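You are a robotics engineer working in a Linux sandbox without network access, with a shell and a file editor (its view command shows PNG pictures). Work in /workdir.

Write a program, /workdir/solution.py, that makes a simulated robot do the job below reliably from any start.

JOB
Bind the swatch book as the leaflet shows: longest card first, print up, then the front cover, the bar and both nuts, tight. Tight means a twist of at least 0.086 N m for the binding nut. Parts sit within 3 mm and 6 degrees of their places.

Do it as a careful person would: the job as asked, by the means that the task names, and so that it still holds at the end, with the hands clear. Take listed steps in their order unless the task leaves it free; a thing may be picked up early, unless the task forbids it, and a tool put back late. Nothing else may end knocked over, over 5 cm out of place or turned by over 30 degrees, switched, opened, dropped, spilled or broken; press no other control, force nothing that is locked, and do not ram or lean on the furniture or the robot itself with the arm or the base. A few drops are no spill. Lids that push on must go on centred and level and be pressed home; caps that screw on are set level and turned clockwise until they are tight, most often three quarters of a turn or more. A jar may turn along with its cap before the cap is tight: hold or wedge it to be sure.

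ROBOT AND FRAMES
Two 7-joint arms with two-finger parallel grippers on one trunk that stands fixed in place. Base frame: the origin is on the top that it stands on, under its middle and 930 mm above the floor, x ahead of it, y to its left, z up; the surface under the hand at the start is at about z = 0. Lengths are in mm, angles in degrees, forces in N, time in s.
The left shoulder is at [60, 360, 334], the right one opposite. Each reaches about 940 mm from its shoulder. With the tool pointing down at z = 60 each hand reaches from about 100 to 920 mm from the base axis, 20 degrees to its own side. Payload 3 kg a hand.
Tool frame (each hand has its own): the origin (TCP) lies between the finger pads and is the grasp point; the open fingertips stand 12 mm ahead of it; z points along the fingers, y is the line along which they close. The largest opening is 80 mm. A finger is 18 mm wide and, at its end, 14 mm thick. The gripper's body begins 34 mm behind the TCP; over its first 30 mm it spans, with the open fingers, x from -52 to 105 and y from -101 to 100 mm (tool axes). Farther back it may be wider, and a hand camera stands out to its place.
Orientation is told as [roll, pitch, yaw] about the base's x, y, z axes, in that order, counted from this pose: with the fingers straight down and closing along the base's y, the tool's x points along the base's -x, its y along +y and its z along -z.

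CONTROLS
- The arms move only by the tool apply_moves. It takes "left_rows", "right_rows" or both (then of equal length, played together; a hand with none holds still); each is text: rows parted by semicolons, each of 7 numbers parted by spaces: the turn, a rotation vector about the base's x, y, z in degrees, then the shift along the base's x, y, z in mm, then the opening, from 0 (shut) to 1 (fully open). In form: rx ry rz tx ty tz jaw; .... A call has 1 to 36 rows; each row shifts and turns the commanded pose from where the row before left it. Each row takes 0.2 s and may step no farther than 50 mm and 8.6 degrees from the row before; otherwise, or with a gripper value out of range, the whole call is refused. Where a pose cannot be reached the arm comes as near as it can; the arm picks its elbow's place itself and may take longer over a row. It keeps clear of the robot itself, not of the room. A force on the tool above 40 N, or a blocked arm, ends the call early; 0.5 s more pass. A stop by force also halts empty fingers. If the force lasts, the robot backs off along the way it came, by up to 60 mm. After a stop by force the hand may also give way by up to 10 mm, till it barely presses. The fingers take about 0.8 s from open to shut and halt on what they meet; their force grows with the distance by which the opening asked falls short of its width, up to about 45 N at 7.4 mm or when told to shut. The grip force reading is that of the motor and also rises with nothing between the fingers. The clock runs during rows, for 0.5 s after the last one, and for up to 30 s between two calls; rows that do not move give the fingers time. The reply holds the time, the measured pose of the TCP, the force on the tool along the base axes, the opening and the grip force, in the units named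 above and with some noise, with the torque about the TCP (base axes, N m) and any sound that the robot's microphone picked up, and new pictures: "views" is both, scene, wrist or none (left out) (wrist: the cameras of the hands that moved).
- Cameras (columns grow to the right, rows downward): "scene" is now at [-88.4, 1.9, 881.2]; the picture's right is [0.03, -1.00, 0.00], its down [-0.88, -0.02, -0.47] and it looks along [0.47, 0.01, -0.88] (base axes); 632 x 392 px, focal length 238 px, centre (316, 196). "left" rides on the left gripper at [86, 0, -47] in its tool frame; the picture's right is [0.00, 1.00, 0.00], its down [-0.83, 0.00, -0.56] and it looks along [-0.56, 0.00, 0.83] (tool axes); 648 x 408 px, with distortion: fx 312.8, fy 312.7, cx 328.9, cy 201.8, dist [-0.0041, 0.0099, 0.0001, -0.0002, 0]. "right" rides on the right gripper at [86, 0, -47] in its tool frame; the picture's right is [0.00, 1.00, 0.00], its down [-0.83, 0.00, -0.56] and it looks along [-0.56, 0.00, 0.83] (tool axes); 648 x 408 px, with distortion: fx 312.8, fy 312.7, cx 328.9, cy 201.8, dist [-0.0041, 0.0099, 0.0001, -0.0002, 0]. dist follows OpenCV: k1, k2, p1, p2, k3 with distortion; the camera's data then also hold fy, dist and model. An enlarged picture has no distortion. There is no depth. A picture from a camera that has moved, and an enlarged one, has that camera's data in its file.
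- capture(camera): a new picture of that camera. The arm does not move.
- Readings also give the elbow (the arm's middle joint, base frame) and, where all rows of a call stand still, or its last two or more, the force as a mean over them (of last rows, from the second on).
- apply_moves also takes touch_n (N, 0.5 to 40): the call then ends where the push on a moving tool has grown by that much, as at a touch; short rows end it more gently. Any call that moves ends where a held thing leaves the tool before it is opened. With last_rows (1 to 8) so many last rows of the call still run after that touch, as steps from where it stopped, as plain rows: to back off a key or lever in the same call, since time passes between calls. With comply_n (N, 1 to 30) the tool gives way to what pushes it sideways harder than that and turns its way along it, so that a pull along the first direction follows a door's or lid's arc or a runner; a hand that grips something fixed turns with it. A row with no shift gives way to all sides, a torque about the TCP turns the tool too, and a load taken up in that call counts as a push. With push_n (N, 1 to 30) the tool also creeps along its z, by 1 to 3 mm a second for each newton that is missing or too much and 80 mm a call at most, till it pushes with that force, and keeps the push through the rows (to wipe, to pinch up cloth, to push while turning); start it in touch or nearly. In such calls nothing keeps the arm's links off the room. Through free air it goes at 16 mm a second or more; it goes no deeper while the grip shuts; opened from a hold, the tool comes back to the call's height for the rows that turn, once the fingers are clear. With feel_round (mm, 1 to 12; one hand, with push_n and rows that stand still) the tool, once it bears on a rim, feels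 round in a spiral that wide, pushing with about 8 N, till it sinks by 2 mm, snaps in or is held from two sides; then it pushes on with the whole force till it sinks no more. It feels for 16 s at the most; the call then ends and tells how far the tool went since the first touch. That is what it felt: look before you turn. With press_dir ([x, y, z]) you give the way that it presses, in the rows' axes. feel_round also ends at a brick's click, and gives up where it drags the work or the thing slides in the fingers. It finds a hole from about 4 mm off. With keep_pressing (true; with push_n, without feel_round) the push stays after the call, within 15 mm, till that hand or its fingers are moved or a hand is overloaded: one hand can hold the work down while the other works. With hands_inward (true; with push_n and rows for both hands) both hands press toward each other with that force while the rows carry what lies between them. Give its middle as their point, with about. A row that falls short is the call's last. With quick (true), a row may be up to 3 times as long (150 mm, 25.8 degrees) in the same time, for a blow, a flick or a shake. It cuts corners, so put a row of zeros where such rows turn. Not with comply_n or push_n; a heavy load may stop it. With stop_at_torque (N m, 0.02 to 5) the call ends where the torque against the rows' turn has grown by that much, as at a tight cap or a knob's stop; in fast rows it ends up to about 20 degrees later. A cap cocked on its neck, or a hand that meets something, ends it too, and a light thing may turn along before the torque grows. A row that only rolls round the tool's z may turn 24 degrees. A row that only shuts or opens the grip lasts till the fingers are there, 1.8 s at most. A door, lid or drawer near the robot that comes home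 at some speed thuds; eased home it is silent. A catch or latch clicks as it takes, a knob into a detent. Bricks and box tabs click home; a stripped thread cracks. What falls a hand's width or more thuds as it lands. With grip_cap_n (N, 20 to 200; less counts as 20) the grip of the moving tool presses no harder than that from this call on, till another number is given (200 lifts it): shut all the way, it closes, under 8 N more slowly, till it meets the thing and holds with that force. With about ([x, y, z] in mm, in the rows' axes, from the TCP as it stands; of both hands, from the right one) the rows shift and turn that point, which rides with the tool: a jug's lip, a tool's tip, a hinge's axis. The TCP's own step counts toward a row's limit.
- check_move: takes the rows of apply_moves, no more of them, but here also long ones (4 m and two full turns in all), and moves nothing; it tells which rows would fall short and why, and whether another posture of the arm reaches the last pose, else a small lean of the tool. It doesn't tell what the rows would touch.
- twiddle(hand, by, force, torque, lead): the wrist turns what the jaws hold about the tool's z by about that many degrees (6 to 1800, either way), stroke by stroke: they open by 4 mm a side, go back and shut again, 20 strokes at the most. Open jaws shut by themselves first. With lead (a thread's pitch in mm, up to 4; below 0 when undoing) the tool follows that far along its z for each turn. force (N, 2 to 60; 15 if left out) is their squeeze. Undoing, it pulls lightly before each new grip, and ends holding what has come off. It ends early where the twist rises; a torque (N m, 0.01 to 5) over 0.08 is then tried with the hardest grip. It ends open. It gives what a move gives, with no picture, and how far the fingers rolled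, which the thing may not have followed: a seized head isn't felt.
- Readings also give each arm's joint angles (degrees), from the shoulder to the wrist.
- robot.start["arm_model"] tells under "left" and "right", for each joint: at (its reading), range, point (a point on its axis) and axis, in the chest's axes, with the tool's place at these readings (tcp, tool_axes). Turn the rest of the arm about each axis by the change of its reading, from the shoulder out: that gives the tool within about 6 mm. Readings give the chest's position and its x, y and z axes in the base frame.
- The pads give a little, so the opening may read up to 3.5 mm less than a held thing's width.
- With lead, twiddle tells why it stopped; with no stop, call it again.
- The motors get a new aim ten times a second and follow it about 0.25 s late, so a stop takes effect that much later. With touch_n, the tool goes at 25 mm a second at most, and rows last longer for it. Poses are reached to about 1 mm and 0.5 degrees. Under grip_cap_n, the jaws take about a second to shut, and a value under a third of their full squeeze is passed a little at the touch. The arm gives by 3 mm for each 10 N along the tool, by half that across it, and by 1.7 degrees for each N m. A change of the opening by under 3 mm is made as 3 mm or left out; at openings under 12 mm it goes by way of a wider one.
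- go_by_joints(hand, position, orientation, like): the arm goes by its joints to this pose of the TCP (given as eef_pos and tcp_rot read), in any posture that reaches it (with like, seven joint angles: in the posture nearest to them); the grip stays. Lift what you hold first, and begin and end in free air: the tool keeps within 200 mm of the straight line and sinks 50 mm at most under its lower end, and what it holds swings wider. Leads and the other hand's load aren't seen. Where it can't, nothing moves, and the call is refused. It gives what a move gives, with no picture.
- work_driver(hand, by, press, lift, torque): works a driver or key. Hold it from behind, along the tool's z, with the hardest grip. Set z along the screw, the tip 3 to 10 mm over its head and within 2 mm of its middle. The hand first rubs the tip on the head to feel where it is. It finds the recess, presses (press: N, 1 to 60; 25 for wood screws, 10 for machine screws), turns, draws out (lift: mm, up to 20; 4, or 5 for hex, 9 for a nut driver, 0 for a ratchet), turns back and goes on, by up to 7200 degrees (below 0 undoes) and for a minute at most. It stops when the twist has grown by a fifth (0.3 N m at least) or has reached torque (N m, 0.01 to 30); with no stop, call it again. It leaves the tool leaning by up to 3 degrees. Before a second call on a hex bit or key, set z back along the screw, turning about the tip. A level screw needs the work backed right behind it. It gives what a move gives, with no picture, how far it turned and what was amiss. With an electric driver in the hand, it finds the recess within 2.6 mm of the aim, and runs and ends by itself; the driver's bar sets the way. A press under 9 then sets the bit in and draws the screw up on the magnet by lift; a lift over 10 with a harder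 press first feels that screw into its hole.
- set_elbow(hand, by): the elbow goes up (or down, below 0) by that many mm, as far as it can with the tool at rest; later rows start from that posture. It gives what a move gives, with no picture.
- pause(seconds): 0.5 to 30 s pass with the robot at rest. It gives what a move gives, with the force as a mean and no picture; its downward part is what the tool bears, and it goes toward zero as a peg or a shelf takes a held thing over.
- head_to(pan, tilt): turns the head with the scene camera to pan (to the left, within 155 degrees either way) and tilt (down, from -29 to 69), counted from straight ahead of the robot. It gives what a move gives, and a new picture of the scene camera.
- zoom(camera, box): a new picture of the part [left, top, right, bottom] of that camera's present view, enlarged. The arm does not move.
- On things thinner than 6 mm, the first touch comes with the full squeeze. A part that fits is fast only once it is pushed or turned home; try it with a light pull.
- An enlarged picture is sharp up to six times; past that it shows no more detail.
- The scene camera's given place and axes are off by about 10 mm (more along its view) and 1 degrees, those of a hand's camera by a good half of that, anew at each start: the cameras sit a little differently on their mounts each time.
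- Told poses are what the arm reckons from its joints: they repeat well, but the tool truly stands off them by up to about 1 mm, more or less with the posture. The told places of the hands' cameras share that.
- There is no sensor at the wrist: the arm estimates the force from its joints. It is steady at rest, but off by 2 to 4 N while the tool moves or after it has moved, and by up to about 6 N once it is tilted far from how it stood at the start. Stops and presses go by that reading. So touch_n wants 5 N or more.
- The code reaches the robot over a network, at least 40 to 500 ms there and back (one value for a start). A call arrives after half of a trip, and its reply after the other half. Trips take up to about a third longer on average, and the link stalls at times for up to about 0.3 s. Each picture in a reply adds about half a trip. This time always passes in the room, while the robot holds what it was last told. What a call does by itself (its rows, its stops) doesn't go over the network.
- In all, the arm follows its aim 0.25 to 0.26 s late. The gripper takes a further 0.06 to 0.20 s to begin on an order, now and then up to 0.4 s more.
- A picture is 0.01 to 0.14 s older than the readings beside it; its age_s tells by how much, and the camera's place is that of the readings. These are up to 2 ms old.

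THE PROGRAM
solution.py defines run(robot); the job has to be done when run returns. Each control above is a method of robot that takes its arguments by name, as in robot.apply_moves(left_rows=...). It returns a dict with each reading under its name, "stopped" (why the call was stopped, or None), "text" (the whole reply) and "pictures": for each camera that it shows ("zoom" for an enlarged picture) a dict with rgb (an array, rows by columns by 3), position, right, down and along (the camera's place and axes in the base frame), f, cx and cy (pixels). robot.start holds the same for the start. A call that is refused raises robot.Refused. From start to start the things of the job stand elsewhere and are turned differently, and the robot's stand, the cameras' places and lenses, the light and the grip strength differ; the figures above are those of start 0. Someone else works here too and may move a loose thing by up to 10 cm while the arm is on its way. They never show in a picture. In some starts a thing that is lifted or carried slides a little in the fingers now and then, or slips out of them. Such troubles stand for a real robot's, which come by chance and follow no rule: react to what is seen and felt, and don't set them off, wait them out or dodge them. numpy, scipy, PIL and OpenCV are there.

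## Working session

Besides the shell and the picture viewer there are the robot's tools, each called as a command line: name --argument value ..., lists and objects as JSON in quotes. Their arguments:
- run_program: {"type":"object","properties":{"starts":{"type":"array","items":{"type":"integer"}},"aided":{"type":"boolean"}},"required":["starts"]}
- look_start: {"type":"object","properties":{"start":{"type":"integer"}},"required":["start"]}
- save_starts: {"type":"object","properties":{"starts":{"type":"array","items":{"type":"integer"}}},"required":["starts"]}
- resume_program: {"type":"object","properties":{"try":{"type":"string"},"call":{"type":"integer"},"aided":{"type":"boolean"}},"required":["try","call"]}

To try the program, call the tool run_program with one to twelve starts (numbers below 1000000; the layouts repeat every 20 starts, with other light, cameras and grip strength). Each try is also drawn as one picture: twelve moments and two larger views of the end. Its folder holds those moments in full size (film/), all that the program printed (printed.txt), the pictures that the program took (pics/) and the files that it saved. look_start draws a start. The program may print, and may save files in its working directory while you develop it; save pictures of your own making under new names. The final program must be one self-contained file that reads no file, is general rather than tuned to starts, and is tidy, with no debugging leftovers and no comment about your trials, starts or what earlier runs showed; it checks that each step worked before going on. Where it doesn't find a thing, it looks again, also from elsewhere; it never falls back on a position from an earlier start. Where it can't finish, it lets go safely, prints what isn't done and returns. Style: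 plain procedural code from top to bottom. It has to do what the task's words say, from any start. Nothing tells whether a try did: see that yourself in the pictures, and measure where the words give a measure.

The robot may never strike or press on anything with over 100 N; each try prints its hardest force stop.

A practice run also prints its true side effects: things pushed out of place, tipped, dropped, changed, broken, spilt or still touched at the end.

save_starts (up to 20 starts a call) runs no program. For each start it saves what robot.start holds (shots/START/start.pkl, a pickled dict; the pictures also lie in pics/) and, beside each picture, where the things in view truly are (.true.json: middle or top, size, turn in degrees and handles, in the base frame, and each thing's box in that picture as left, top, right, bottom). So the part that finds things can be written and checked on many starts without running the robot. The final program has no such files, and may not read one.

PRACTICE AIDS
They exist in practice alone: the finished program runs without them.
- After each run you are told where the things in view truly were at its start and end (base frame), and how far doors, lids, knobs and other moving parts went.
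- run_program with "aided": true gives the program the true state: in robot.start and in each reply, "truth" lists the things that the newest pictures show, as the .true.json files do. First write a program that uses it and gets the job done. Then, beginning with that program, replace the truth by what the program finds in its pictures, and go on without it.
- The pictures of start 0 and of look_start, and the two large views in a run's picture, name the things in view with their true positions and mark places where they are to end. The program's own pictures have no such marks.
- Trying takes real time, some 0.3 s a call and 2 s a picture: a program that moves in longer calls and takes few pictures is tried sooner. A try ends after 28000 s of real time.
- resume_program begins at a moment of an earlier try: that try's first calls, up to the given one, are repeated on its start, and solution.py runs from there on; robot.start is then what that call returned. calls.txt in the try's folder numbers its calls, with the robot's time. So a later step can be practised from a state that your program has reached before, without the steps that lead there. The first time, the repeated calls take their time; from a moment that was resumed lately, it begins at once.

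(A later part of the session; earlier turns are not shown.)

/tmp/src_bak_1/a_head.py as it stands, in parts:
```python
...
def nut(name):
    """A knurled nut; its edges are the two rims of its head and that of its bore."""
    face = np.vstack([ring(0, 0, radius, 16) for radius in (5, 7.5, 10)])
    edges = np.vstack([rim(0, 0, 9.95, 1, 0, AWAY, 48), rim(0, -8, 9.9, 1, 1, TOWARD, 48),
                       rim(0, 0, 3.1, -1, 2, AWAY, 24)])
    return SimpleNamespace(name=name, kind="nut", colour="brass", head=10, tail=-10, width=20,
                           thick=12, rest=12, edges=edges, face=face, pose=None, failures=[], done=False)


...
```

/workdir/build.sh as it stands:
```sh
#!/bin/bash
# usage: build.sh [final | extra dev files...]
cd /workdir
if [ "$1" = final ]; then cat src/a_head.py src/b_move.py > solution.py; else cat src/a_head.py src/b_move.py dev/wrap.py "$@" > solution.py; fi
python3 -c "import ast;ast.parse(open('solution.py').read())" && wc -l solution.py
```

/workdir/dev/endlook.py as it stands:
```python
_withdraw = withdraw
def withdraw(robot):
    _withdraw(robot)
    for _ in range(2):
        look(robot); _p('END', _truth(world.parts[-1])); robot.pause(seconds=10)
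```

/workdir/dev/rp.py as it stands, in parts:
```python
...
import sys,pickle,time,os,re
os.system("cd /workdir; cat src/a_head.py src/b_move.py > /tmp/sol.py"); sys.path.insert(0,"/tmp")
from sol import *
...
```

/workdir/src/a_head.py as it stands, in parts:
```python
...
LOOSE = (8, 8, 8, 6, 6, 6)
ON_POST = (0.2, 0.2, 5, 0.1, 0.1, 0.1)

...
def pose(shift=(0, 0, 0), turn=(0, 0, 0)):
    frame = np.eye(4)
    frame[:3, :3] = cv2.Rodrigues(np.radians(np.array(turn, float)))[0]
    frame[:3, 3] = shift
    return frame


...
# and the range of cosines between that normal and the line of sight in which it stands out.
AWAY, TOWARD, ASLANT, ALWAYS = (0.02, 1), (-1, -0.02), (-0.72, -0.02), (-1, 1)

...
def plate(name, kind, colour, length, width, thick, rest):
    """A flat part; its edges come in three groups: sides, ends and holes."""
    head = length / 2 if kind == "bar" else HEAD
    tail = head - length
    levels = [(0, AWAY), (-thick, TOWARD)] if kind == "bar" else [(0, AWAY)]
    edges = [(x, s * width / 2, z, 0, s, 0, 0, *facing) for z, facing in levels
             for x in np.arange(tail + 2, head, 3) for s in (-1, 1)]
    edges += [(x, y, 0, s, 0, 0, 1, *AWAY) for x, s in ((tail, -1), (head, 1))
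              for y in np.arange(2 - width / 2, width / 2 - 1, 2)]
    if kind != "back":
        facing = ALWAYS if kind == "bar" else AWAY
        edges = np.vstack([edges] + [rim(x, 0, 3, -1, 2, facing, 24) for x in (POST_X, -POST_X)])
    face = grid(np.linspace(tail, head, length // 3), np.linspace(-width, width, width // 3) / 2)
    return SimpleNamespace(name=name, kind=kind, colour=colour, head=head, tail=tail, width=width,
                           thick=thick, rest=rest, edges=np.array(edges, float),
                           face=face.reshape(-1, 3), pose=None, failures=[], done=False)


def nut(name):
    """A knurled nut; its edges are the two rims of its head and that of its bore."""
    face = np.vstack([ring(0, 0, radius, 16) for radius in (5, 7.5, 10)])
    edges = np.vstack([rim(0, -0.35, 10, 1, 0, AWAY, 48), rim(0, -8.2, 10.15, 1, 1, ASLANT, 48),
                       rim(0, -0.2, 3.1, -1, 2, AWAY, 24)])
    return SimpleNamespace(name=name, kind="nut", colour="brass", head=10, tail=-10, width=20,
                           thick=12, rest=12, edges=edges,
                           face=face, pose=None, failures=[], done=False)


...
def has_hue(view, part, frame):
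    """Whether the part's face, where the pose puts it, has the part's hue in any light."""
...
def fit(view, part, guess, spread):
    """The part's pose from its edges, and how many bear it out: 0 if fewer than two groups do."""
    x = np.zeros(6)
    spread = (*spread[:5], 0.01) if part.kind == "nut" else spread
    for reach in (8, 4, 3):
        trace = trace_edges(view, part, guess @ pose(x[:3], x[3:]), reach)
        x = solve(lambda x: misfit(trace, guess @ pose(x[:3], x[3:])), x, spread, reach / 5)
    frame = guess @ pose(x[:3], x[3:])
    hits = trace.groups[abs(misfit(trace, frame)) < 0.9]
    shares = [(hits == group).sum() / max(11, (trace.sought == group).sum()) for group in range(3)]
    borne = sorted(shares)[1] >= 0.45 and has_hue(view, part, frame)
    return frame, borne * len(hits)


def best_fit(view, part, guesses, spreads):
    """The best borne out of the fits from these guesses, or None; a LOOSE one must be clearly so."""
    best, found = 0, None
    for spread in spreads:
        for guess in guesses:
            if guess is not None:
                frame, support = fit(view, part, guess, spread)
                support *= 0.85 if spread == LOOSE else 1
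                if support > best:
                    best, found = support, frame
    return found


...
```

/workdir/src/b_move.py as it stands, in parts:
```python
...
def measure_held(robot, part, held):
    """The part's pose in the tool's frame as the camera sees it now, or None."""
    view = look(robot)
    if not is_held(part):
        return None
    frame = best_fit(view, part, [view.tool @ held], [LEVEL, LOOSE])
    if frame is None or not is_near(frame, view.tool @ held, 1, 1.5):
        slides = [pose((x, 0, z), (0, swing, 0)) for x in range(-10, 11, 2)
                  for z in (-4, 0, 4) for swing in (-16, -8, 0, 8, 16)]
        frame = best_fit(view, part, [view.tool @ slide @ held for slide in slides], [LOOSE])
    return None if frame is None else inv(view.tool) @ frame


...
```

View /tmp/m.png

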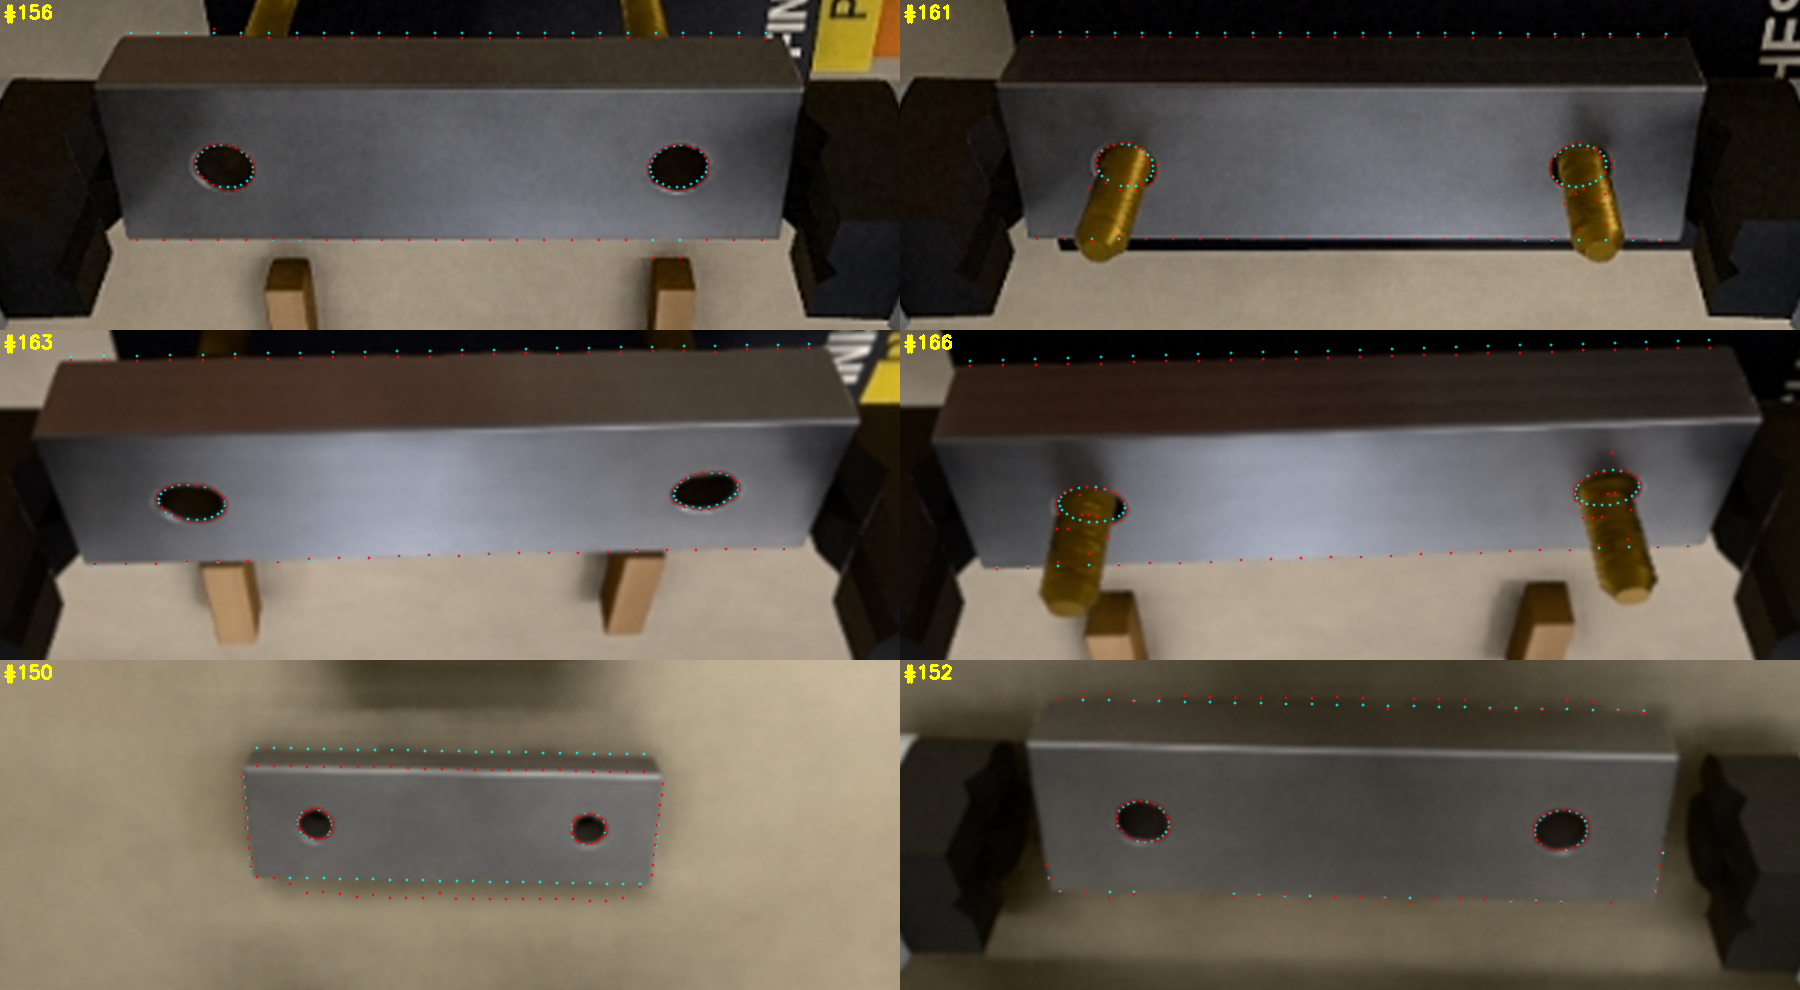

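```bash
cd /workdir && export OMP_NUM_THREADS=1; python3 - <<'E'
p='src/a_head.py'; s=open(p).read()
s=s.replace('''    levels = [(0, AWAY), (-thick, TOWARD)] if kind == "bar" else [(0, AWAY)]
    edges = [(x, s * width / 2, z, 0, s, 0, 0, *facing) for z, facing in levels
''','''    edges = [(x, s * width / 2, 0, 0, s, 0, 0, *AWAY)
''')
s=s.replace("AWAY, TOWARD, ASLANT, ALWAYS = (0.02, 1), (-1, -0.02), (-0.72, -0.02), (-1, 1)","AWAY, TOWARD, ALWAYS = (0.02, 1), (-0.72, -0.02), (-1, 1)")
s=s.replace("1, 1, ASLANT, 48)","1, 1, TOWARD, 48)")
s=s.replace('''    borne = sorted(shares)[1] >= 0.45 and has_hue(view, part, frame)
    return frame, borne * len(hits)
''','''    if sorted(shares)[1] < 0.45 or any(abs(x) > 2 * np.array(spread) + 1) or not has_hue(view, part, frame):
        return frame, 0
    return frame, max(1, 2 * len(hits) - len(trace.sought))
''')
s=s.replace('''or None; a LOOSE one must be clearly so."""''','''or None; a later one must be clearly so."""''')
s=s.replace('''                support *= 0.85 if spread == LOOSE else 1
                if support > best:
''','''                if support > 1.15 * best:
''')
s=s.replace('''ON_POST = (''','''CLOSE = (2, 2, 2, 3, 3, 2)
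ON_POST = (''')
open(p,'w').write(s)
p='src/b_move.py'; s=open(p).read()
s=s.replace('''        slides = [pose((x, 0, z), (0, swing, 0)) for x in range(-10, 11, 2)
                  for z in (-4, 0, 4) for swing in (-16, -8, 0, 8, 16)]
        frame = best_fit(view, part, [view.tool @ slide @ held for slide in slides], [LOOSE])
''','''        slides = [pose((x, 0, z), (0, swing, 0)) for swing in (0, -6, 6, -12, 12, -18, 18)
                  for z in (0, 3, -3, 6) for x in sorted(range(-10, 11, 2), key=abs)]
        frame = best_fit(view, part, [view.tool @ slide @ held for slide in slides], [CLOSE])
        frame = best_fit(view, part, [frame], [CLOSE])
''')
open(p,'w').write(s)
E
python3 dev/t_held.py 015_start41 015_start42 015_start43 015_start44; python3 dev/t_track.py 014_start40 015_start41 015_start42 015_start43 015_start44
```

```text
015_start41 145 front cover err [5.55 9.3 ] guess off [4.97 9.4 ] 0.0s
015_start41 160 bar err [nan nan] guess off [5.22 3.67] 1.5s
015_start41 {'card': (9, 10), 'bar': (8, 9), 'nut': (12, 12)}
015_start42 201 inner nut err [1.72 2.36] guess off [2.36 2.38] 0.0s
015_start42 {'card': (10, 10), 'bar': (9, 9), 'nut': (11, 12)}
015_start43 {'card': (2, 2)}
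015_start44 163 bar err [ 9.17 32.84] guess off [1.69 9.15] 1.7s
015_start44 166 bar err [11.06 26.56] guess off [3.99 4.82] 1.7s
015_start44 181 outer nut refit differs None
015_start44 223 inner nut refit differs [ 0.91  0.47 -0.23 -0.    0.    0.  ]
015_start44 {'card': (10, 10), 'bar': (7, 9), 'nut': (9, 9)}
014_start40 board [ 5.13  0.03 -0.13]
   ('card', False) 6 mean [-0.14  0.03 -0.58  0.1 ] sd [0.24 0.24 0.26 0.06]
   ('card', True) 6 mean [ 0.09 -0.04 -0.19  0.3 ] sd [0.28 0.33 0.3  0.33]
015_start41 board [ 5.05  0.07 -0.19]
   193 inner nut err [-2.41  1.7   2.99  2.09] False
   ('card', False) 24 mean [-0.17  0.13 -0.57  0.07] sd [0.25 0.18 0.29 0.05]
   ('card', True) 28 mean [-0.08  0.02 -0.23  0.6 ] sd [0.45 0.29 0.43 1.07]
   ('bar', False) 3 mean [-0.09  0.18 -0.16  0.02] sd [0.24 0.2  0.02 0.01]
   ('bar', True) 3 mean [-0.28  0.31 -0.06  0.01] sd [0.19 0.29 0.04 0.  ]
   ('nut', False) 6 mean [-0.5   0.41  0.39  0.56] sd [1.06 0.59 1.21 0.82]
   ('nut', True) 4 mean [-0.17  0.28  0.08  0.97] sd [0.57 0.17 0.22 1.65]
015_start42 board [ 5.13  0.08 -0.17]
   166 outer nut err [-1.51  0.44  2.15  0.46] False
   ('card', False) 24 mean [ 0.06  0.39 -0.46  0.07] sd [0.38 0.22 0.31 0.04]
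   ('card', True) 28 mean [ 0.02  0.43 -0.2   0.32] sd [0.54 0.3  0.31 0.57]
   ('bar', False) 3 mean [-0.15  0.6  -0.12  0.01] sd [0.19 0.11 0.13 0.  ]
   ('bar', True) 3 mean [-0.39  0.51 -0.23  0.02] sd [0.17 0.39 0.17 0.01]
   ('nut', False) 6 mean [-0.22  0.4   0.35  0.09] sd [0.63 0.18 0.81 0.17]
   ('nut', True) 4 mean [0.08 0.33 0.27 0.01] sd [0.66 0.14 0.14 0.01]
015_start43 board [ 5.16  0.07 -0.2 ]
   93 white card FAIL old None held True
   101 white card FAIL old [449.3 116.1  21.9   0.    0.   -0.3] held False
   ('card', False) 26 mean [-0.14 -0.08 -0.58  0.04] sd [0.35 0.27 0.24 0.03]
   ('card', True) 14 mean [ 0.09 -0.13  0.02  0.33] sd [0.47 0.28 0.21 0.71]
015_start44 board [ 5.2   0.08 -0.15]
   181 outer nut err [ 3.34  0.   -3.05  0.44] True
   227 inner nut err [15.48  8.18 -6.53  7.48] True
   ('card', False) 24 mean [ 0.08  0.28 -0.88  0.09] sd [0.28 0.18 0.26 0.06]
   ('card', True) 28 mean [ 0.24  0.3  -0.66  0.53] sd [0.35 0.33 0.38 0.82]
   ('bar', False) 6 mean [ 0.17  0.3  -0.48  0.66] sd [0.2  0.13 0.11 1.45]
   ('bar', True) 3 mean [-0.37  0.08 -0.25  0.02] sd [0.15 0.32 0.19 0.01]
   ('nut', False) 16 mean [-0.17  0.27  0.06  0.06] sd [0.24 0.26 0.25 0.18]
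   ('nut', True) 4 mean [ 4.29  2.19 -2.41  1.98] sd [6.68 3.47 2.68 3.18]
```

```bash
cd /workdir && export OMP_NUM_THREADS=1; python3 - <<'E'
p='src/a_head.py'; s=open(p).read()
s=s.replace('''    return frame, max(1, 2 * len(hits) - len(trace.sought))
''','''    return frame, len(hits) / (len(trace.sought) + 10)
''')
s=s.replace('''                if support > 1.15 * best:
''','''                support *= 0.88 if spread == LOOSE else 1
                if support > 1.04 * best:
''')
s=s.replace('''or None; a later one must be clearly so."""''','''or None; early and level ones are favoured."""''')
s=s.replace("and how many bear it out:","and the share that bear it out:")
open(p,'w').write(s)
E
python3 dev/t_held.py 015_start41 015_start42 015_start43 015_start44; python3 dev/t_track.py 014_start40 015_start41 015_start42 015_start43 015_start44 | grep -v "^   ('card"
```

```text
015_start41 145 front cover err [5.55 9.3 ] guess off [4.97 9.4 ] 0.0s
015_start41 160 bar err [nan nan] guess off [5.22 3.67] 1.7s
015_start41 {'card': (9, 10), 'bar': (8, 9), 'nut': (12, 12)}
015_start42 143 front cover err [1.15 0.7 ] guess off [1.87 0.88] 0.0s
015_start42 201 inner nut err [1.72 2.36] guess off [2.36 2.38] 0.0s
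015_start42 {'card': (9, 10), 'bar': (9, 9), 'nut': (11, 12)}
015_start43 {'card': (2, 2)}
015_start44 163 bar err [ 9.17 32.84] guess off [1.69 9.15] 1.6s
015_start44 166 bar err [11.06 26.56] guess off [3.99 4.82] 1.7s
015_start44 181 outer nut refit differs None
015_start44 223 inner nut refit differs [ 0.91  0.47 -0.23 -0.    0.    0.  ]
015_start44 {'card': (10, 10), 'bar': (7, 9), 'nut': (9, 9)}
014_start40 board [ 5.13  0.03 -0.13]
015_start41 board [ 5.05  0.07 -0.19]
   ('bar', False) 3 mean [-0.09  0.18 -0.16  0.02] sd [0.24 0.2  0.02 0.01]
   ('bar', True) 3 mean [-0.28  0.31 -0.06  0.01] sd [0.19 0.29 0.04 0.  ]
   ('nut', False) 6 mean [-0.38  0.28  0.09  0.01] sd [0.46 0.29 0.26 0.  ]
   ('nut', True) 4 mean [-0.17  0.28  0.08  0.97] sd [0.57 0.17 0.22 1.65]
015_start42 board [ 5.13  0.08 -0.17]
   ('bar', False) 3 mean [-0.15  0.6  -0.12  0.01] sd [0.19 0.11 0.13 0.  ]
   ('bar', True) 3 mean [-0.39  0.51 -0.23  0.02] sd [0.17 0.39 0.17 0.01]
   ('nut', False) 6 mean [0.01 0.4  0.05 0.01] sd [0.27 0.18 0.16 0.  ]
   ('nut', True) 4 mean [0.08 0.33 0.27 0.01] sd [0.66 0.14 0.14 0.01]
015_start43 board [ 5.16  0.07 -0.2 ]
   93 white card FAIL old None held True
   101 white card FAIL old [449.3 116.1  21.9   0.    0.   -0.3] held False
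015_start44 board [ 5.2   0.08 -0.15]
   181 outer nut err [ 3.34  0.   -3.05  0.44] True
   227 inner nut err [15.48  8.18 -6.53  7.48] True
   ('bar', False) 6 mean [ 0.15  0.29 -0.44  0.02] sd [0.21 0.13 0.14 0.01]
   ('bar', True) 3 mean [-0.37  0.08 -0.25  0.02] sd [0.15 0.32 0.19 0.01]
   ('nut', False) 16 mean [-0.2   0.27  0.08  0.01] sd [0.19 0.25 0.23 0.01]
   ('nut', True) 4 mean [ 4.29  2.19 -2.41  1.98] sd [6.68 3.47 2.68 3.18]
```

```bash
cd /workdir && ./build.sh dev/endlook.py
```

```text
980 solution.py
```

run_program --starts '[45,46,47,48,49,50,51,52]' --aided true

```text
start 45: the program ran to its end; ended at 773 s after 275 calls; force stops 0; side effects: none; picture: runs/016_start45/film.png
truly, at the start (base frame, mm): back cover middle [325.0, -45.0, 34.0], turned -90.0 degrees; red sample card middle [435.0, -157.0, 21.0], turned -90.0 degrees; blue sample card middle [310.0, 145.0, 21.0], turned -90.0 degrees; green sample card middle [305.0, -235.0, 21.0], turned -90.0 degrees; white sample card middle [450.0, 67.0, 21.0], turned -90.0 degrees; purple sample card middle [295.0, 67.0, 21.0], turned -90.0 degrees; orange sample card middle [460.0, -235.0, 21.0], turned -90.0 degrees; yellow sample card middle [465.0, 145.0, 21.0], turned -90.0 degrees; front cover middle [280.0, -157.0, 21.0], turned -90.0 degrees; binding bar middle [450.0, -45.0, 15.0], turned 0.0 degrees; binding nut middle [505.0, -1.0, 17.0], turned 113.0 degrees; binding nut middle [505.0, -73.0, 17.0], turned -90.0 degrees; swatch book leaflet middle [669.0, -45.0, 133.0], turned -92.0 degrees; sponge middle [510.0, -360.0, 16.0]; outsize tag pack middle [390.0, -350.0, 18.0], turned 174.0 degrees; printed sheet middle [555.0, 459.0, 113.0], its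 own corners [[751.0, 266.0, 113.0], [658.0, 714.0, 113.0], [359.0, 652.0, 113.0], [452.0, 204.0, 113.0]], 100% lying open
truly, at the end (base frame, mm): back cover middle [326.0, -45.0, 34.0], turned -90.0 degrees; red sample card middle [330.0, -45.0, 16.0], turned -90.0 degrees; blue sample card middle [335.0, -45.0, 19.0], turned -90.0 degrees; green sample card middle [340.0, -45.0, 22.0], turned -90.0 degrees; white sample card middle [345.0, -45.0, 25.0], turned -90.0 degrees; purple sample card middle [350.0, -44.0, 28.0], turned -90.0 degrees; orange sample card middle [355.0, -45.0, 31.0], turned -89.0 degrees; yellow sample card middle [360.0, -45.0, 34.0], turned -90.0 degrees; front cover middle [365.0, -44.0, 37.0], turned -90.0 degrees; binding bar middle [372.0, -44.0, 43.0], turned 91.0 degrees; binding nut middle [397.0, -45.0, 53.0], turned 83.0 degrees; binding nut middle [349.0, -45.0, 53.0], turned -124.0 degrees; beige work board middle [375.0, -45.0, 10.0], turned -90.0 degrees; printed sheet middle [555.0, 490.0, 118.0], its own corners [[750.0, 296.0, 118.0], [659.0, 744.0, 118.0], [360.0, 684.0, 118.0], [452.0, 236.0, 118.0]], 100% lying open; printed sheet middle [555.0, 487.0, 118.0], its own corners [[749.0, 292.0, 118.0], [661.0, 740.0, 118.0], [362.0, 682.0, 118.0], [449.0, 233.0, 118.0]], 100% lying open; printed sheet middle [555.0, 483.0, 117.0], its own corners [[750.0, 290.0, 117.0], [660.0, 738.0, 117.0], [361.0, 677.0, 117.0], [451.0, 229.0, 117.0]], 100% lying open
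The book is bound and both nuts are tight.
calls 275 time 773.1

start 46: the program ran to its end; ended at 748 s after 236 calls; force stops 0; side effects: none; picture: runs/016_start46/film.png
truly, at the start (base frame, mm): back cover middle [325.0, 5.0, 34.0], turned -90.0 degrees; red sample card middle [435.0, -107.0, 21.0], turned -90.0 degrees; blue sample card middle [310.0, 195.0, 21.0], turned -90.0 degrees; green sample card middle [305.0, -185.0, 21.0], turned -90.0 degrees; white sample card middle [450.0, 117.0, 21.0], turned -90.0 degrees; purple sample card middle [295.0, 117.0, 21.0], turned -90.0 degrees; orange sample card middle [460.0, -185.0, 21.0], turned -90.0 degrees; yellow sample card middle [465.0, 195.0, 21.0], turned -90.0 degrees; front cover middle [280.0, -107.0, 21.0], turned -90.0 degrees; binding bar middle [450.0, 5.0, 15.0], turned 0.0 degrees; binding nut middle [505.0, 33.0, 17.0], turned -90.0 degrees; binding nut middle [486.0, -33.0, 17.0], turned -174.0 degrees; printed sheet middle [555.0, 509.0, 113.0], its own corners [[751.0, 316.0, 113.0], [658.0, 764.0, 113.0], [359.0, 702.0, 113.0], [452.0, 254.0, 113.0]], 100% lying open; printed sheet middle [555.0, 512.0, 114.0], its own corners [[749.0, 318.0, 114.0], [660.0, 766.0, 114.0], [361.0, 707.0, 114.0], [450.0, 259.0, 114.0]], 100% lying open; printed sheet middle [555.0, 516.0, 115.0], its own corners [[750.0, 322.0, 115.0], [659.0, 770.0, 114.0], [360.0, 710.0, 114.0], [451.0, 262.0, 114.0]], 100% lying open; printed sheet middle [555.0, 519.0, 115.0], its own corners [[748.0, 324.0, 115.0], [661.0, 772.0, 115.0], [362.0, 714.0, 115.0], [449.0, 265.0, 115.0]], 100% lying open
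truly, at the end (base frame, mm): back cover middle [325.0, 5.0, 34.0], turned -90.0 degrees; red sample card middle [330.0, 5.0, 16.0], turned -90.0 degrees; blue sample card middle [335.0, 5.0, 19.0], turned -90.0 degrees; green sample card middle [340.0, 4.0, 22.0], turned -90.0 degrees; white sample card middle [345.0, 5.0, 25.0], turned -90.0 degrees; purple sample card middle [350.0, 5.0, 28.0], turned -90.0 degrees; orange sample card middle [355.0, 5.0, 31.0], turned -90.0 degrees; yellow sample card middle [360.0, 5.0, 34.0], turned -90.0 degrees; front cover middle [365.0, 5.0, 37.0], turned -89.0 degrees; binding bar middle [372.0, 4.0, 43.0], turned 90.0 degrees; binding nut middle [348.0, 5.0, 53.0], turned -116.0 degrees; binding nut middle [396.0, 5.0, 53.0], turned 134.0 degrees; beige work board middle [375.0, 5.0, 10.0], turned -90.0 degrees; printed sheet middle [555.0, 539.0, 118.0], its own corners [[750.0, 345.0, 118.0], [659.0, 793.0, 118.0], [360.0, 732.0, 118.0], [451.0, 284.0, 118.0]], 100% lying open; printed sheet middle [555.0, 535.0, 118.0], its own corners [[748.0, 340.0, 118.0], [661.0, 789.0, 118.0], [362.0, 731.0, 118.0], [449.0, 282.0, 118.0]], 100% lying open; printed sheet middle [555.0, 532.0, 117.0], its own corners [[750.0, 338.0, 117.0], [659.0, 786.0, 117.0], [360.0, 726.0, 117.0], [451.0, 278.0, 117.0]], 100% lying open
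The book is bound and both nuts are tight.
calls 236 time 748.1

start 47: the program ran to its end; ended at 748 s after 237 calls; force stops 0; side effects: none; picture: runs/016_start47/film.png
truly, at the start (base frame, mm): back cover middle [325.0, 5.0, 34.0], turned -90.0 degrees; red sample card middle [435.0, -107.0, 21.0], turned -90.0 degrees; blue sample card middle [310.0, 195.0, 21.0], turned -90.0 degrees; green sample card middle [305.0, -185.0, 21.0], turned -90.0 degrees; white sample card middle [450.0, 117.0, 21.0], turned -90.0 degrees; purple sample card middle [295.0, 117.0, 21.0], turned -90.0 degrees; orange sample card middle [460.0, -185.0, 21.0], turned -90.0 degrees; yellow sample card middle [465.0, 195.0, 21.0], turned -90.0 degrees; front cover middle [280.0, -107.0, 21.0], turned -90.0 degrees; binding bar middle [458.0, 24.0, 15.0], turned 159.0 degrees; binding nut middle [505.0, 33.0, 17.0], turned -90.0 degrees; binding nut middle [514.0, -14.0, 17.0], turned 77.0 degrees; sponge middle [510.0, -310.0, 16.0]; outsize tag pack middle [390.0, -300.0, 18.0], turned 174.0 degrees; swatch book leaflet middle [686.0, -22.0, 133.0], turned -91.0 degrees; printed sheet middle [555.0, 509.0, 113.0], its own corners [[751.0, 316.0, 113.0], [658.0, 764.0, 113.0], [359.0, 702.0, 113.0], [452.0, 254.0, 113.0]], 100% lying open
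truly, at the end (base frame, mm): back cover middle [326.0, 5.0, 34.0], turned -90.0 degrees; red sample card middle [331.0, 5.0, 16.0], turned -89.0 degrees; blue sample card middle [336.0, 6.0, 19.0], turned -90.0 degrees; green sample card middle [341.0, 5.0, 22.0], turned -89.0 degrees; white sample card middle [346.0, 5.0, 25.0], turned -89.0 degrees; purple sample card middle [351.0, 5.0, 28.0], turned -89.0 degrees; orange sample card middle [356.0, 5.0, 31.0], turned -89.0 degrees; yellow sample card middle [361.0, 5.0, 34.0], turned -90.0 degrees; front cover middle [366.0, 5.0, 37.0], turned -89.0 degrees; binding bar middle [373.0, 5.0, 43.0], turned -90.0 degrees; binding nut middle [397.0, 5.0, 53.0], turned -113.0 degrees; binding nut middle [349.0, 5.0, 53.0], turned 59.0 degrees; beige work board middle [375.0, 5.0, 10.0], turned -90.0 degrees; printed sheet middle [555.0, 539.0, 118.0], its own corners [[750.0, 345.0, 118.0], [659.0, 793.0, 118.0], [360.0, 732.0, 118.0], [451.0, 284.0, 118.0]], 100% lying open; printed sheet middle [555.0, 535.0, 118.0], its own corners [[748.0, 340.0, 118.0], [661.0, 789.0, 118.0], [362.0, 731.0, 118.0], [449.0, 282.0, 118.0]], 100% lying open; printed sheet middle [555.0, 532.0, 117.0], its own corners [[750.0, 338.0, 117.0], [659.0, 786.0, 117.0], [360.0, 726.0, 117.0], [451.0, 278.0, 117.0]], 100% lying open
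The book is bound and both nuts are tight.
calls 237 time 748.3

start 48: the program ran to its end; ended at 853 s after 275 calls; force stops 0; side effects: none; picture: runs/016_start48/film.png
truly, at the start (base frame, mm): back cover middle [325.0, 5.0, 34.0], turned -90.0 degrees; red sample card middle [435.0, -107.0, 21.0], turned -90.0 degrees; blue sample card middle [310.0, 195.0, 21.0], turned -90.0 degrees; green sample card middle [305.0, -185.0, 21.0], turned -90.0 degrees; white sample card middle [450.0, 117.0, 21.0], turned -90.0 degrees; purple sample card middle [295.0, 117.0, 21.0], turned -90.0 degrees; orange sample card middle [460.0, -185.0, 21.0], turned -90.0 degrees; yellow sample card middle [465.0, 195.0, 21.0], turned -90.0 degrees; front cover middle [280.0, -107.0, 21.0], turned -90.0 degrees; binding bar middle [450.0, 5.0, 15.0], turned 0.0 degrees; binding nut middle [505.0, 33.0, 17.0], turned -90.0 degrees; binding nut middle [493.0, -42.0, 17.0], turned -105.0 degrees; job card middle [670.0, -320.0, 0.0], its own corners [[708.0, -384.0, 0.0], [708.0, -256.0, 0.0], [632.0, -256.0, 0.0], [632.0, -384.0, 0.0]], 100% lying open; sponge middle [510.0, -310.0, 16.0]; printed sheet middle [555.0, 509.0, 113.0], its own corners [[751.0, 316.0, 113.0], [658.0, 764.0, 113.0], [359.0, 702.0, 113.0], [452.0, 254.0, 113.0]], 100% lying open; printed sheet middle [555.0, 512.0, 114.0], its own corners [[749.0, 318.0, 114.0], [660.0, 766.0, 114.0], [361.0, 707.0, 114.0], [450.0, 259.0, 114.0]], 100% lying open
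truly, at the end (base frame, mm): back cover middle [325.0, 5.0, 34.0], turned -90.0 degrees; red sample card middle [330.0, 5.0, 16.0], turned -90.0 degrees; blue sample card middle [335.0, 6.0, 19.0], turned -90.0 degrees; green sample card middle [340.0, 5.0, 22.0], turned -90.0 degrees; white sample card middle [345.0, 5.0, 25.0], turned -90.0 degrees; purple sample card middle [350.0, 6.0, 28.0], turned -90.0 degrees; orange sample card middle [355.0, 5.0, 31.0], turned -89.0 degrees; yellow sample card middle [360.0, 5.0, 34.0], turned -90.0 degrees; front cover middle [365.0, 5.0, 37.0], turned -89.0 degrees; binding bar middle [372.0, 5.0, 43.0], turned 91.0 degrees; binding nut middle [396.0, 5.0, 53.0], turned -107.0 degrees; binding nut middle [348.0, 5.0, 53.0], turned -119.0 degrees; beige work board middle [375.0, 5.0, 10.0], turned -90.0 degrees; printed sheet middle [556.0, 542.0, 118.0], its own corners [[752.0, 349.0, 118.0], [659.0, 797.0, 118.0], [361.0, 735.0, 118.0], [453.0, 287.0, 118.0]], 100% lying open; printed sheet middle [556.0, 539.0, 118.0], its own corners [[750.0, 344.0, 118.0], [661.0, 793.0, 118.0], [362.0, 733.0, 118.0], [451.0, 285.0, 118.0]], 100% lying open; printed sheet middle [556.0, 535.0, 117.0], its own corners [[752.0, 342.0, 117.0], [660.0, 790.0, 117.0], [361.0, 729.0, 117.0], [453.0, 281.0, 117.0]], 100% lying open
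The book is bound and both nuts are tight.
calls 275 time 852.6

start 49: the program ran to its end; ended at 801 s after 229 calls; force stops 0; side effects: none; picture: runs/016_start49/film.png
truly, at the start (base frame, mm): back cover middle [275.0, 55.0, 34.0], turned -90.0 degrees; red sample card middle [385.0, -57.0, 21.0], turned -90.0 degrees; blue sample card middle [260.0, 245.0, 21.0], turned -90.0 degrees; green sample card middle [255.0, -135.0, 21.0], turned -90.0 degrees; white sample card middle [400.0, 167.0, 21.0], turned -90.0 degrees; purple sample card middle [245.0, 167.0, 21.0], turned -90.0 degrees; orange sample card middle [410.0, -135.0, 21.0], turned -90.0 degrees; yellow sample card middle [415.0, 245.0, 21.0], turned -90.0 degrees; front cover middle [230.0, -57.0, 21.0], turned -90.0 degrees; binding bar middle [400.0, 55.0, 15.0], turned 0.0 degrees; binding nut middle [455.0, 83.0, 17.0], turned -90.0 degrees; binding nut middle [471.0, 15.0, 17.0], turned -77.0 degrees; swatch book leaflet middle [617.0, 56.0, 133.0], turned -93.0 degrees; sponge middle [460.0, -260.0, 16.0]; outsize tag pack middle [340.0, -250.0, 18.0], turned 174.0 degrees; printed sheet middle [505.0, 559.0, 113.0], its own corners [[700.0, 366.0, 113.0], [608.0, 814.0, 113.0], [309.0, 752.0, 113.0], [402.0, 305.0, 113.0]], 100% lying open
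truly, at the end (base frame, mm): back cover middle [275.0, 55.0, 34.0], turned -90.0 degrees; red sample card middle [280.0, 56.0, 16.0], turned -91.0 degrees; blue sample card middle [285.0, 56.0, 19.0], turned -91.0 degrees; green sample card middle [290.0, 56.0, 22.0], turned -90.0 degrees; white sample card middle [295.0, 56.0, 25.0], turned -90.0 degrees; purple sample card middle [300.0, 56.0, 28.0], turned -90.0 degrees; orange sample card middle [305.0, 56.0, 31.0], turned -90.0 degrees; yellow sample card middle [310.0, 56.0, 34.0], turned -90.0 degrees; front cover middle [315.0, 56.0, 37.0], turned -90.0 degrees; binding bar middle [322.0, 56.0, 43.0], turned 90.0 degrees; binding nut middle [346.0, 56.0, 53.0], turned -111.0 degrees; binding nut middle [298.0, 55.0, 53.0], turned -98.0 degrees; beige work board middle [325.0, 55.0, 10.0], turned -90.0 degrees; printed sheet middle [505.0, 589.0, 118.0], its own corners [[700.0, 395.0, 118.0], [609.0, 843.0, 118.0], [310.0, 782.0, 118.0], [401.0, 335.0, 118.0]], 100% lying open; printed sheet middle [505.0, 586.0, 118.0], its own corners [[698.0, 391.0, 118.0], [611.0, 839.0, 118.0], [311.0, 781.0, 118.0], [399.0, 332.0, 118.0]], 100% lying open; printed sheet middle [505.0, 582.0, 117.0], its own corners [[700.0, 388.0, 117.0], [609.0, 836.0, 117.0], [310.0, 776.0, 117.0], [401.0, 328.0, 117.0]], 100% lying open
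The book is bound and both nuts are tight.
calls 229 time 800.6

start 50: the program ran to its end; ended at 770 s after 244 calls; force stops 0; side effects: none; picture: runs/016_start50/film.png
truly, at the start (base frame, mm): back cover middle [325.0, 5.0, 34.0], turned -90.0 degrees; red sample card middle [435.0, -107.0, 21.0], turned -90.0 degrees; blue sample card middle [310.0, 195.0, 21.0], turned -90.0 degrees; green sample card middle [305.0, -185.0, 21.0], turned -90.0 degrees; white sample card middle [450.0, 117.0, 21.0], turned -90.0 degrees; purple sample card middle [295.0, 117.0, 21.0], turned -90.0 degrees; orange sample card middle [460.0, -185.0, 21.0], turned -90.0 degrees; yellow sample card middle [465.0, 195.0, 21.0], turned -90.0 degrees; front cover middle [280.0, -107.0, 21.0], turned -90.0 degrees; binding bar middle [450.0, 5.0, 15.0], turned 0.0 degrees; binding nut middle [505.0, 33.0, 17.0], turned -90.0 degrees; binding nut middle [505.0, -23.0, 17.0], turned -90.0 degrees; sponge middle [510.0, -310.0, 16.0]; job card middle [670.0, -320.0, 0.0], its own corners [[708.0, -384.0, 0.0], [708.0, -256.0, 0.0], [632.0, -256.0, 0.0], [632.0, -384.0, 0.0]], 100% lying open; outsize tag pack middle [390.0, -300.0, 18.0], turned 174.0 degrees; ink pad middle [620.0, -480.0, 8.0], turned 90.0 degrees
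truly, at the end (base frame, mm): back cover middle [325.0, 5.0, 34.0], turned -90.0 degrees; red sample card middle [330.0, 5.0, 16.0], turned -90.0 degrees; blue sample card middle [335.0, 5.0, 19.0], turned -89.0 degrees; green sample card middle [340.0, 5.0, 22.0], turned -90.0 degrees; white sample card middle [345.0, 5.0, 25.0], turned -90.0 degrees; purple sample card middle [350.0, 5.0, 28.0], turned -89.0 degrees; orange sample card middle [355.0, 5.0, 31.0], turned -90.0 degrees; yellow sample card middle [360.0, 5.0, 34.0], turned -90.0 degrees; front cover middle [365.0, 5.0, 37.0], turned -89.0 degrees; binding bar middle [372.0, 5.0, 43.0], turned 90.0 degrees; binding nut middle [348.0, 5.0, 53.0], turned -110.0 degrees; binding nut middle [396.0, 5.0, 53.0], turned -110.0 degrees; beige work board middle [375.0, 5.0, 10.0], turned -90.0 degrees; printed sheet middle [555.0, 539.0, 118.0], its own corners [[750.0, 345.0, 118.0], [659.0, 793.0, 118.0], [360.0, 732.0, 118.0], [451.0, 284.0, 118.0]], 100% lying open; printed sheet middle [555.0, 535.0, 118.0], its own corners [[748.0, 340.0, 118.0], [661.0, 789.0, 118.0], [362.0, 731.0, 118.0], [449.0, 282.0, 118.0]], 100% lying open; printed sheet middle [555.0, 532.0, 117.0], its own corners [[750.0, 338.0, 117.0], [659.0, 786.0, 117.0], [360.0, 726.0, 117.0], [451.0, 278.0, 117.0]], 100% lying open
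The book is bound and both nuts are tight.
calls 244 time 770.3

start 51: the program ran to its end; ended at 726 s after 241 calls; force stops 0; side effects: none; picture: runs/016_start51/film.png
truly, at the start (base frame, mm): back cover middle [325.0, -95.0, 34.0], turned -90.0 degrees; red sample card middle [435.0, -207.0, 21.0], turned -90.0 degrees; blue sample card middle [310.0, 95.0, 21.0], turned -90.0 degrees; green sample card middle [305.0, -285.0, 21.0], turned -90.0 degrees; white sample card middle [450.0, 17.0, 21.0], turned -90.0 degrees; purple sample card middle [295.0, 17.0, 21.0], turned -90.0 degrees; orange sample card middle [460.0, -285.0, 21.0], turned -90.0 degrees; yellow sample card middle [465.0, 95.0, 21.0], turned -90.0 degrees; front cover middle [280.0, -207.0, 21.0], turned -90.0 degrees; binding bar middle [450.0, -95.0, 15.0], turned 0.0 degrees; binding nut middle [495.0, -80.0, 17.0], turned -157.0 degrees; binding nut middle [491.0, -125.0, 17.0], turned -15.0 degrees; swatch book leaflet middle [676.0, -87.0, 133.0], turned -91.0 degrees; sponge middle [510.0, -410.0, 16.0]; outsize tag pack middle [390.0, -400.0, 18.0], turned 174.0 degrees; beige work board middle [375.0, -95.0, 10.0], turned -90.0 degrees
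truly, at the end (base frame, mm): back cover middle [324.0, -95.0, 34.0], turned -90.0 degrees; red sample card middle [329.0, -95.0, 16.0], turned -89.0 degrees; blue sample card middle [334.0, -94.0, 19.0], turned -90.0 degrees; green sample card middle [339.0, -94.0, 22.0], turned -90.0 degrees; white sample card middle [344.0, -95.0, 25.0], turned -89.0 degrees; purple sample card middle [349.0, -95.0, 28.0], turned -89.0 degrees; orange sample card middle [354.0, -95.0, 31.0], turned -89.0 degrees; yellow sample card middle [359.0, -95.0, 34.0], turned -89.0 degrees; front cover middle [364.0, -94.0, 37.0], turned -90.0 degrees; binding bar middle [371.0, -94.0, 43.0], turned 91.0 degrees; binding nut middle [347.0, -95.0, 53.0], turned -178.0 degrees; binding nut middle [395.0, -94.0, 53.0], turned -37.0 degrees; beige work board middle [375.0, -95.0, 10.0], turned -90.0 degrees; printed sheet middle [555.0, 439.0, 118.0], its own corners [[750.0, 245.0, 118.0], [659.0, 693.0, 118.0], [360.0, 632.0, 118.0], [451.0, 185.0, 118.0]], 100% lying open; printed sheet middle [555.0, 436.0, 118.0], its own corners [[748.0, 241.0, 118.0], [661.0, 689.0, 118.0], [361.0, 631.0, 118.0], [449.0, 182.0, 118.0]], 100% lying open; printed sheet middle [555.0, 432.0, 117.0], its own corners [[750.0, 238.0, 117.0], [659.0, 686.0, 117.0], [360.0, 626.0, 117.0], [451.0, 178.0, 117.0]], 100% lying open
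The book is bound and both nuts are tight.
calls 241 time 725.8

start 52: the program ran to its end; ended at 343 s after 198 calls; force stops 0; side effects: none; picture: runs/016_start52/film.png
truly, at the start (base frame, mm): back cover middle [325.0, -95.0, 34.0], turned -90.0 degrees; red sample card middle [435.0, -207.0, 21.0], turned -90.0 degrees; blue sample card middle [310.0, 95.0, 21.0], turned -90.0 degrees; green sample card middle [305.0, -285.0, 21.0], turned -90.0 degrees; white sample card middle [450.0, 17.0, 21.0], turned -90.0 degrees; purple sample card middle [295.0, 17.0, 21.0], turned -90.0 degrees; orange sample card middle [460.0, -285.0, 21.0], turned -90.0 degrees; yellow sample card middle [465.0, 95.0, 21.0], turned -90.0 degrees; front cover middle [280.0, -207.0, 21.0], turned -90.0 degrees; binding bar middle [450.0, -95.0, 15.0], turned 0.0 degrees; binding nut middle [505.0, -67.0, 17.0], turned -90.0 degrees; binding nut middle [505.0, -123.0, 17.0], turned -90.0 degrees; sponge middle [510.0, -410.0, 16.0]; outsize tag pack middle [390.0, -400.0, 18.0], turned 174.0 degrees; rubber stamp middle [280.0, -390.0, 39.0], turned -90.0 degrees; swatch book leaflet middle [680.0, -124.0, 133.0], turned -93.0 degrees
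truly, at the end (base frame, mm): back cover middle [325.0, -95.0, 34.0], turned -90.0 degrees; red sample card middle [330.0, -95.0, 16.0], turned -90.0 degrees; blue sample card middle [335.0, -94.0, 19.0], turned -91.0 degrees; green sample card middle [340.0, -94.0, 22.0], turned -91.0 degrees; white sample card middle [344.0, -94.0, 25.0], turned -91.0 degrees; purple sample card middle [350.0, -94.0, 28.0], turned -91.0 degrees; orange sample card middle [354.0, -95.0, 31.0], turned -91.0 degrees; yellow sample card middle [360.0, -95.0, 34.0], turned -90.0 degrees; front cover middle [365.0, -95.0, 37.0], turned -90.0 degrees; binding bar middle [450.0, -95.0, 15.0], turned 0.0 degrees; binding nut middle [505.0, -67.0, 17.0], turned -90.0 degrees; binding nut middle [505.0, -123.0, 17.0], turned -90.0 degrees; beige work board middle [375.0, -95.0, 10.0], turned -90.0 degrees; printed sheet middle [555.0, 439.0, 118.0], its own corners [[750.0, 245.0, 118.0], [659.0, 693.0, 118.0], [360.0, 632.0, 118.0], [451.0, 185.0, 118.0]], 100% lying open; printed sheet middle [555.0, 436.0, 118.0], its own corners [[748.0, 241.0, 118.0], [661.0, 689.0, 118.0], [361.0, 631.0, 118.0], [449.0, 182.0, 118.0]], 100% lying open; printed sheet middle [555.0, 432.0, 117.0], its own corners [[750.0, 238.0, 117.0], [659.0, 686.0, 117.0], [360.0, 626.0, 117.0], [451.0, 178.0, 117.0]], 100% lying open
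Not done: front cover, bar, outer nut, inner nut
calls 198 time 343.1
```

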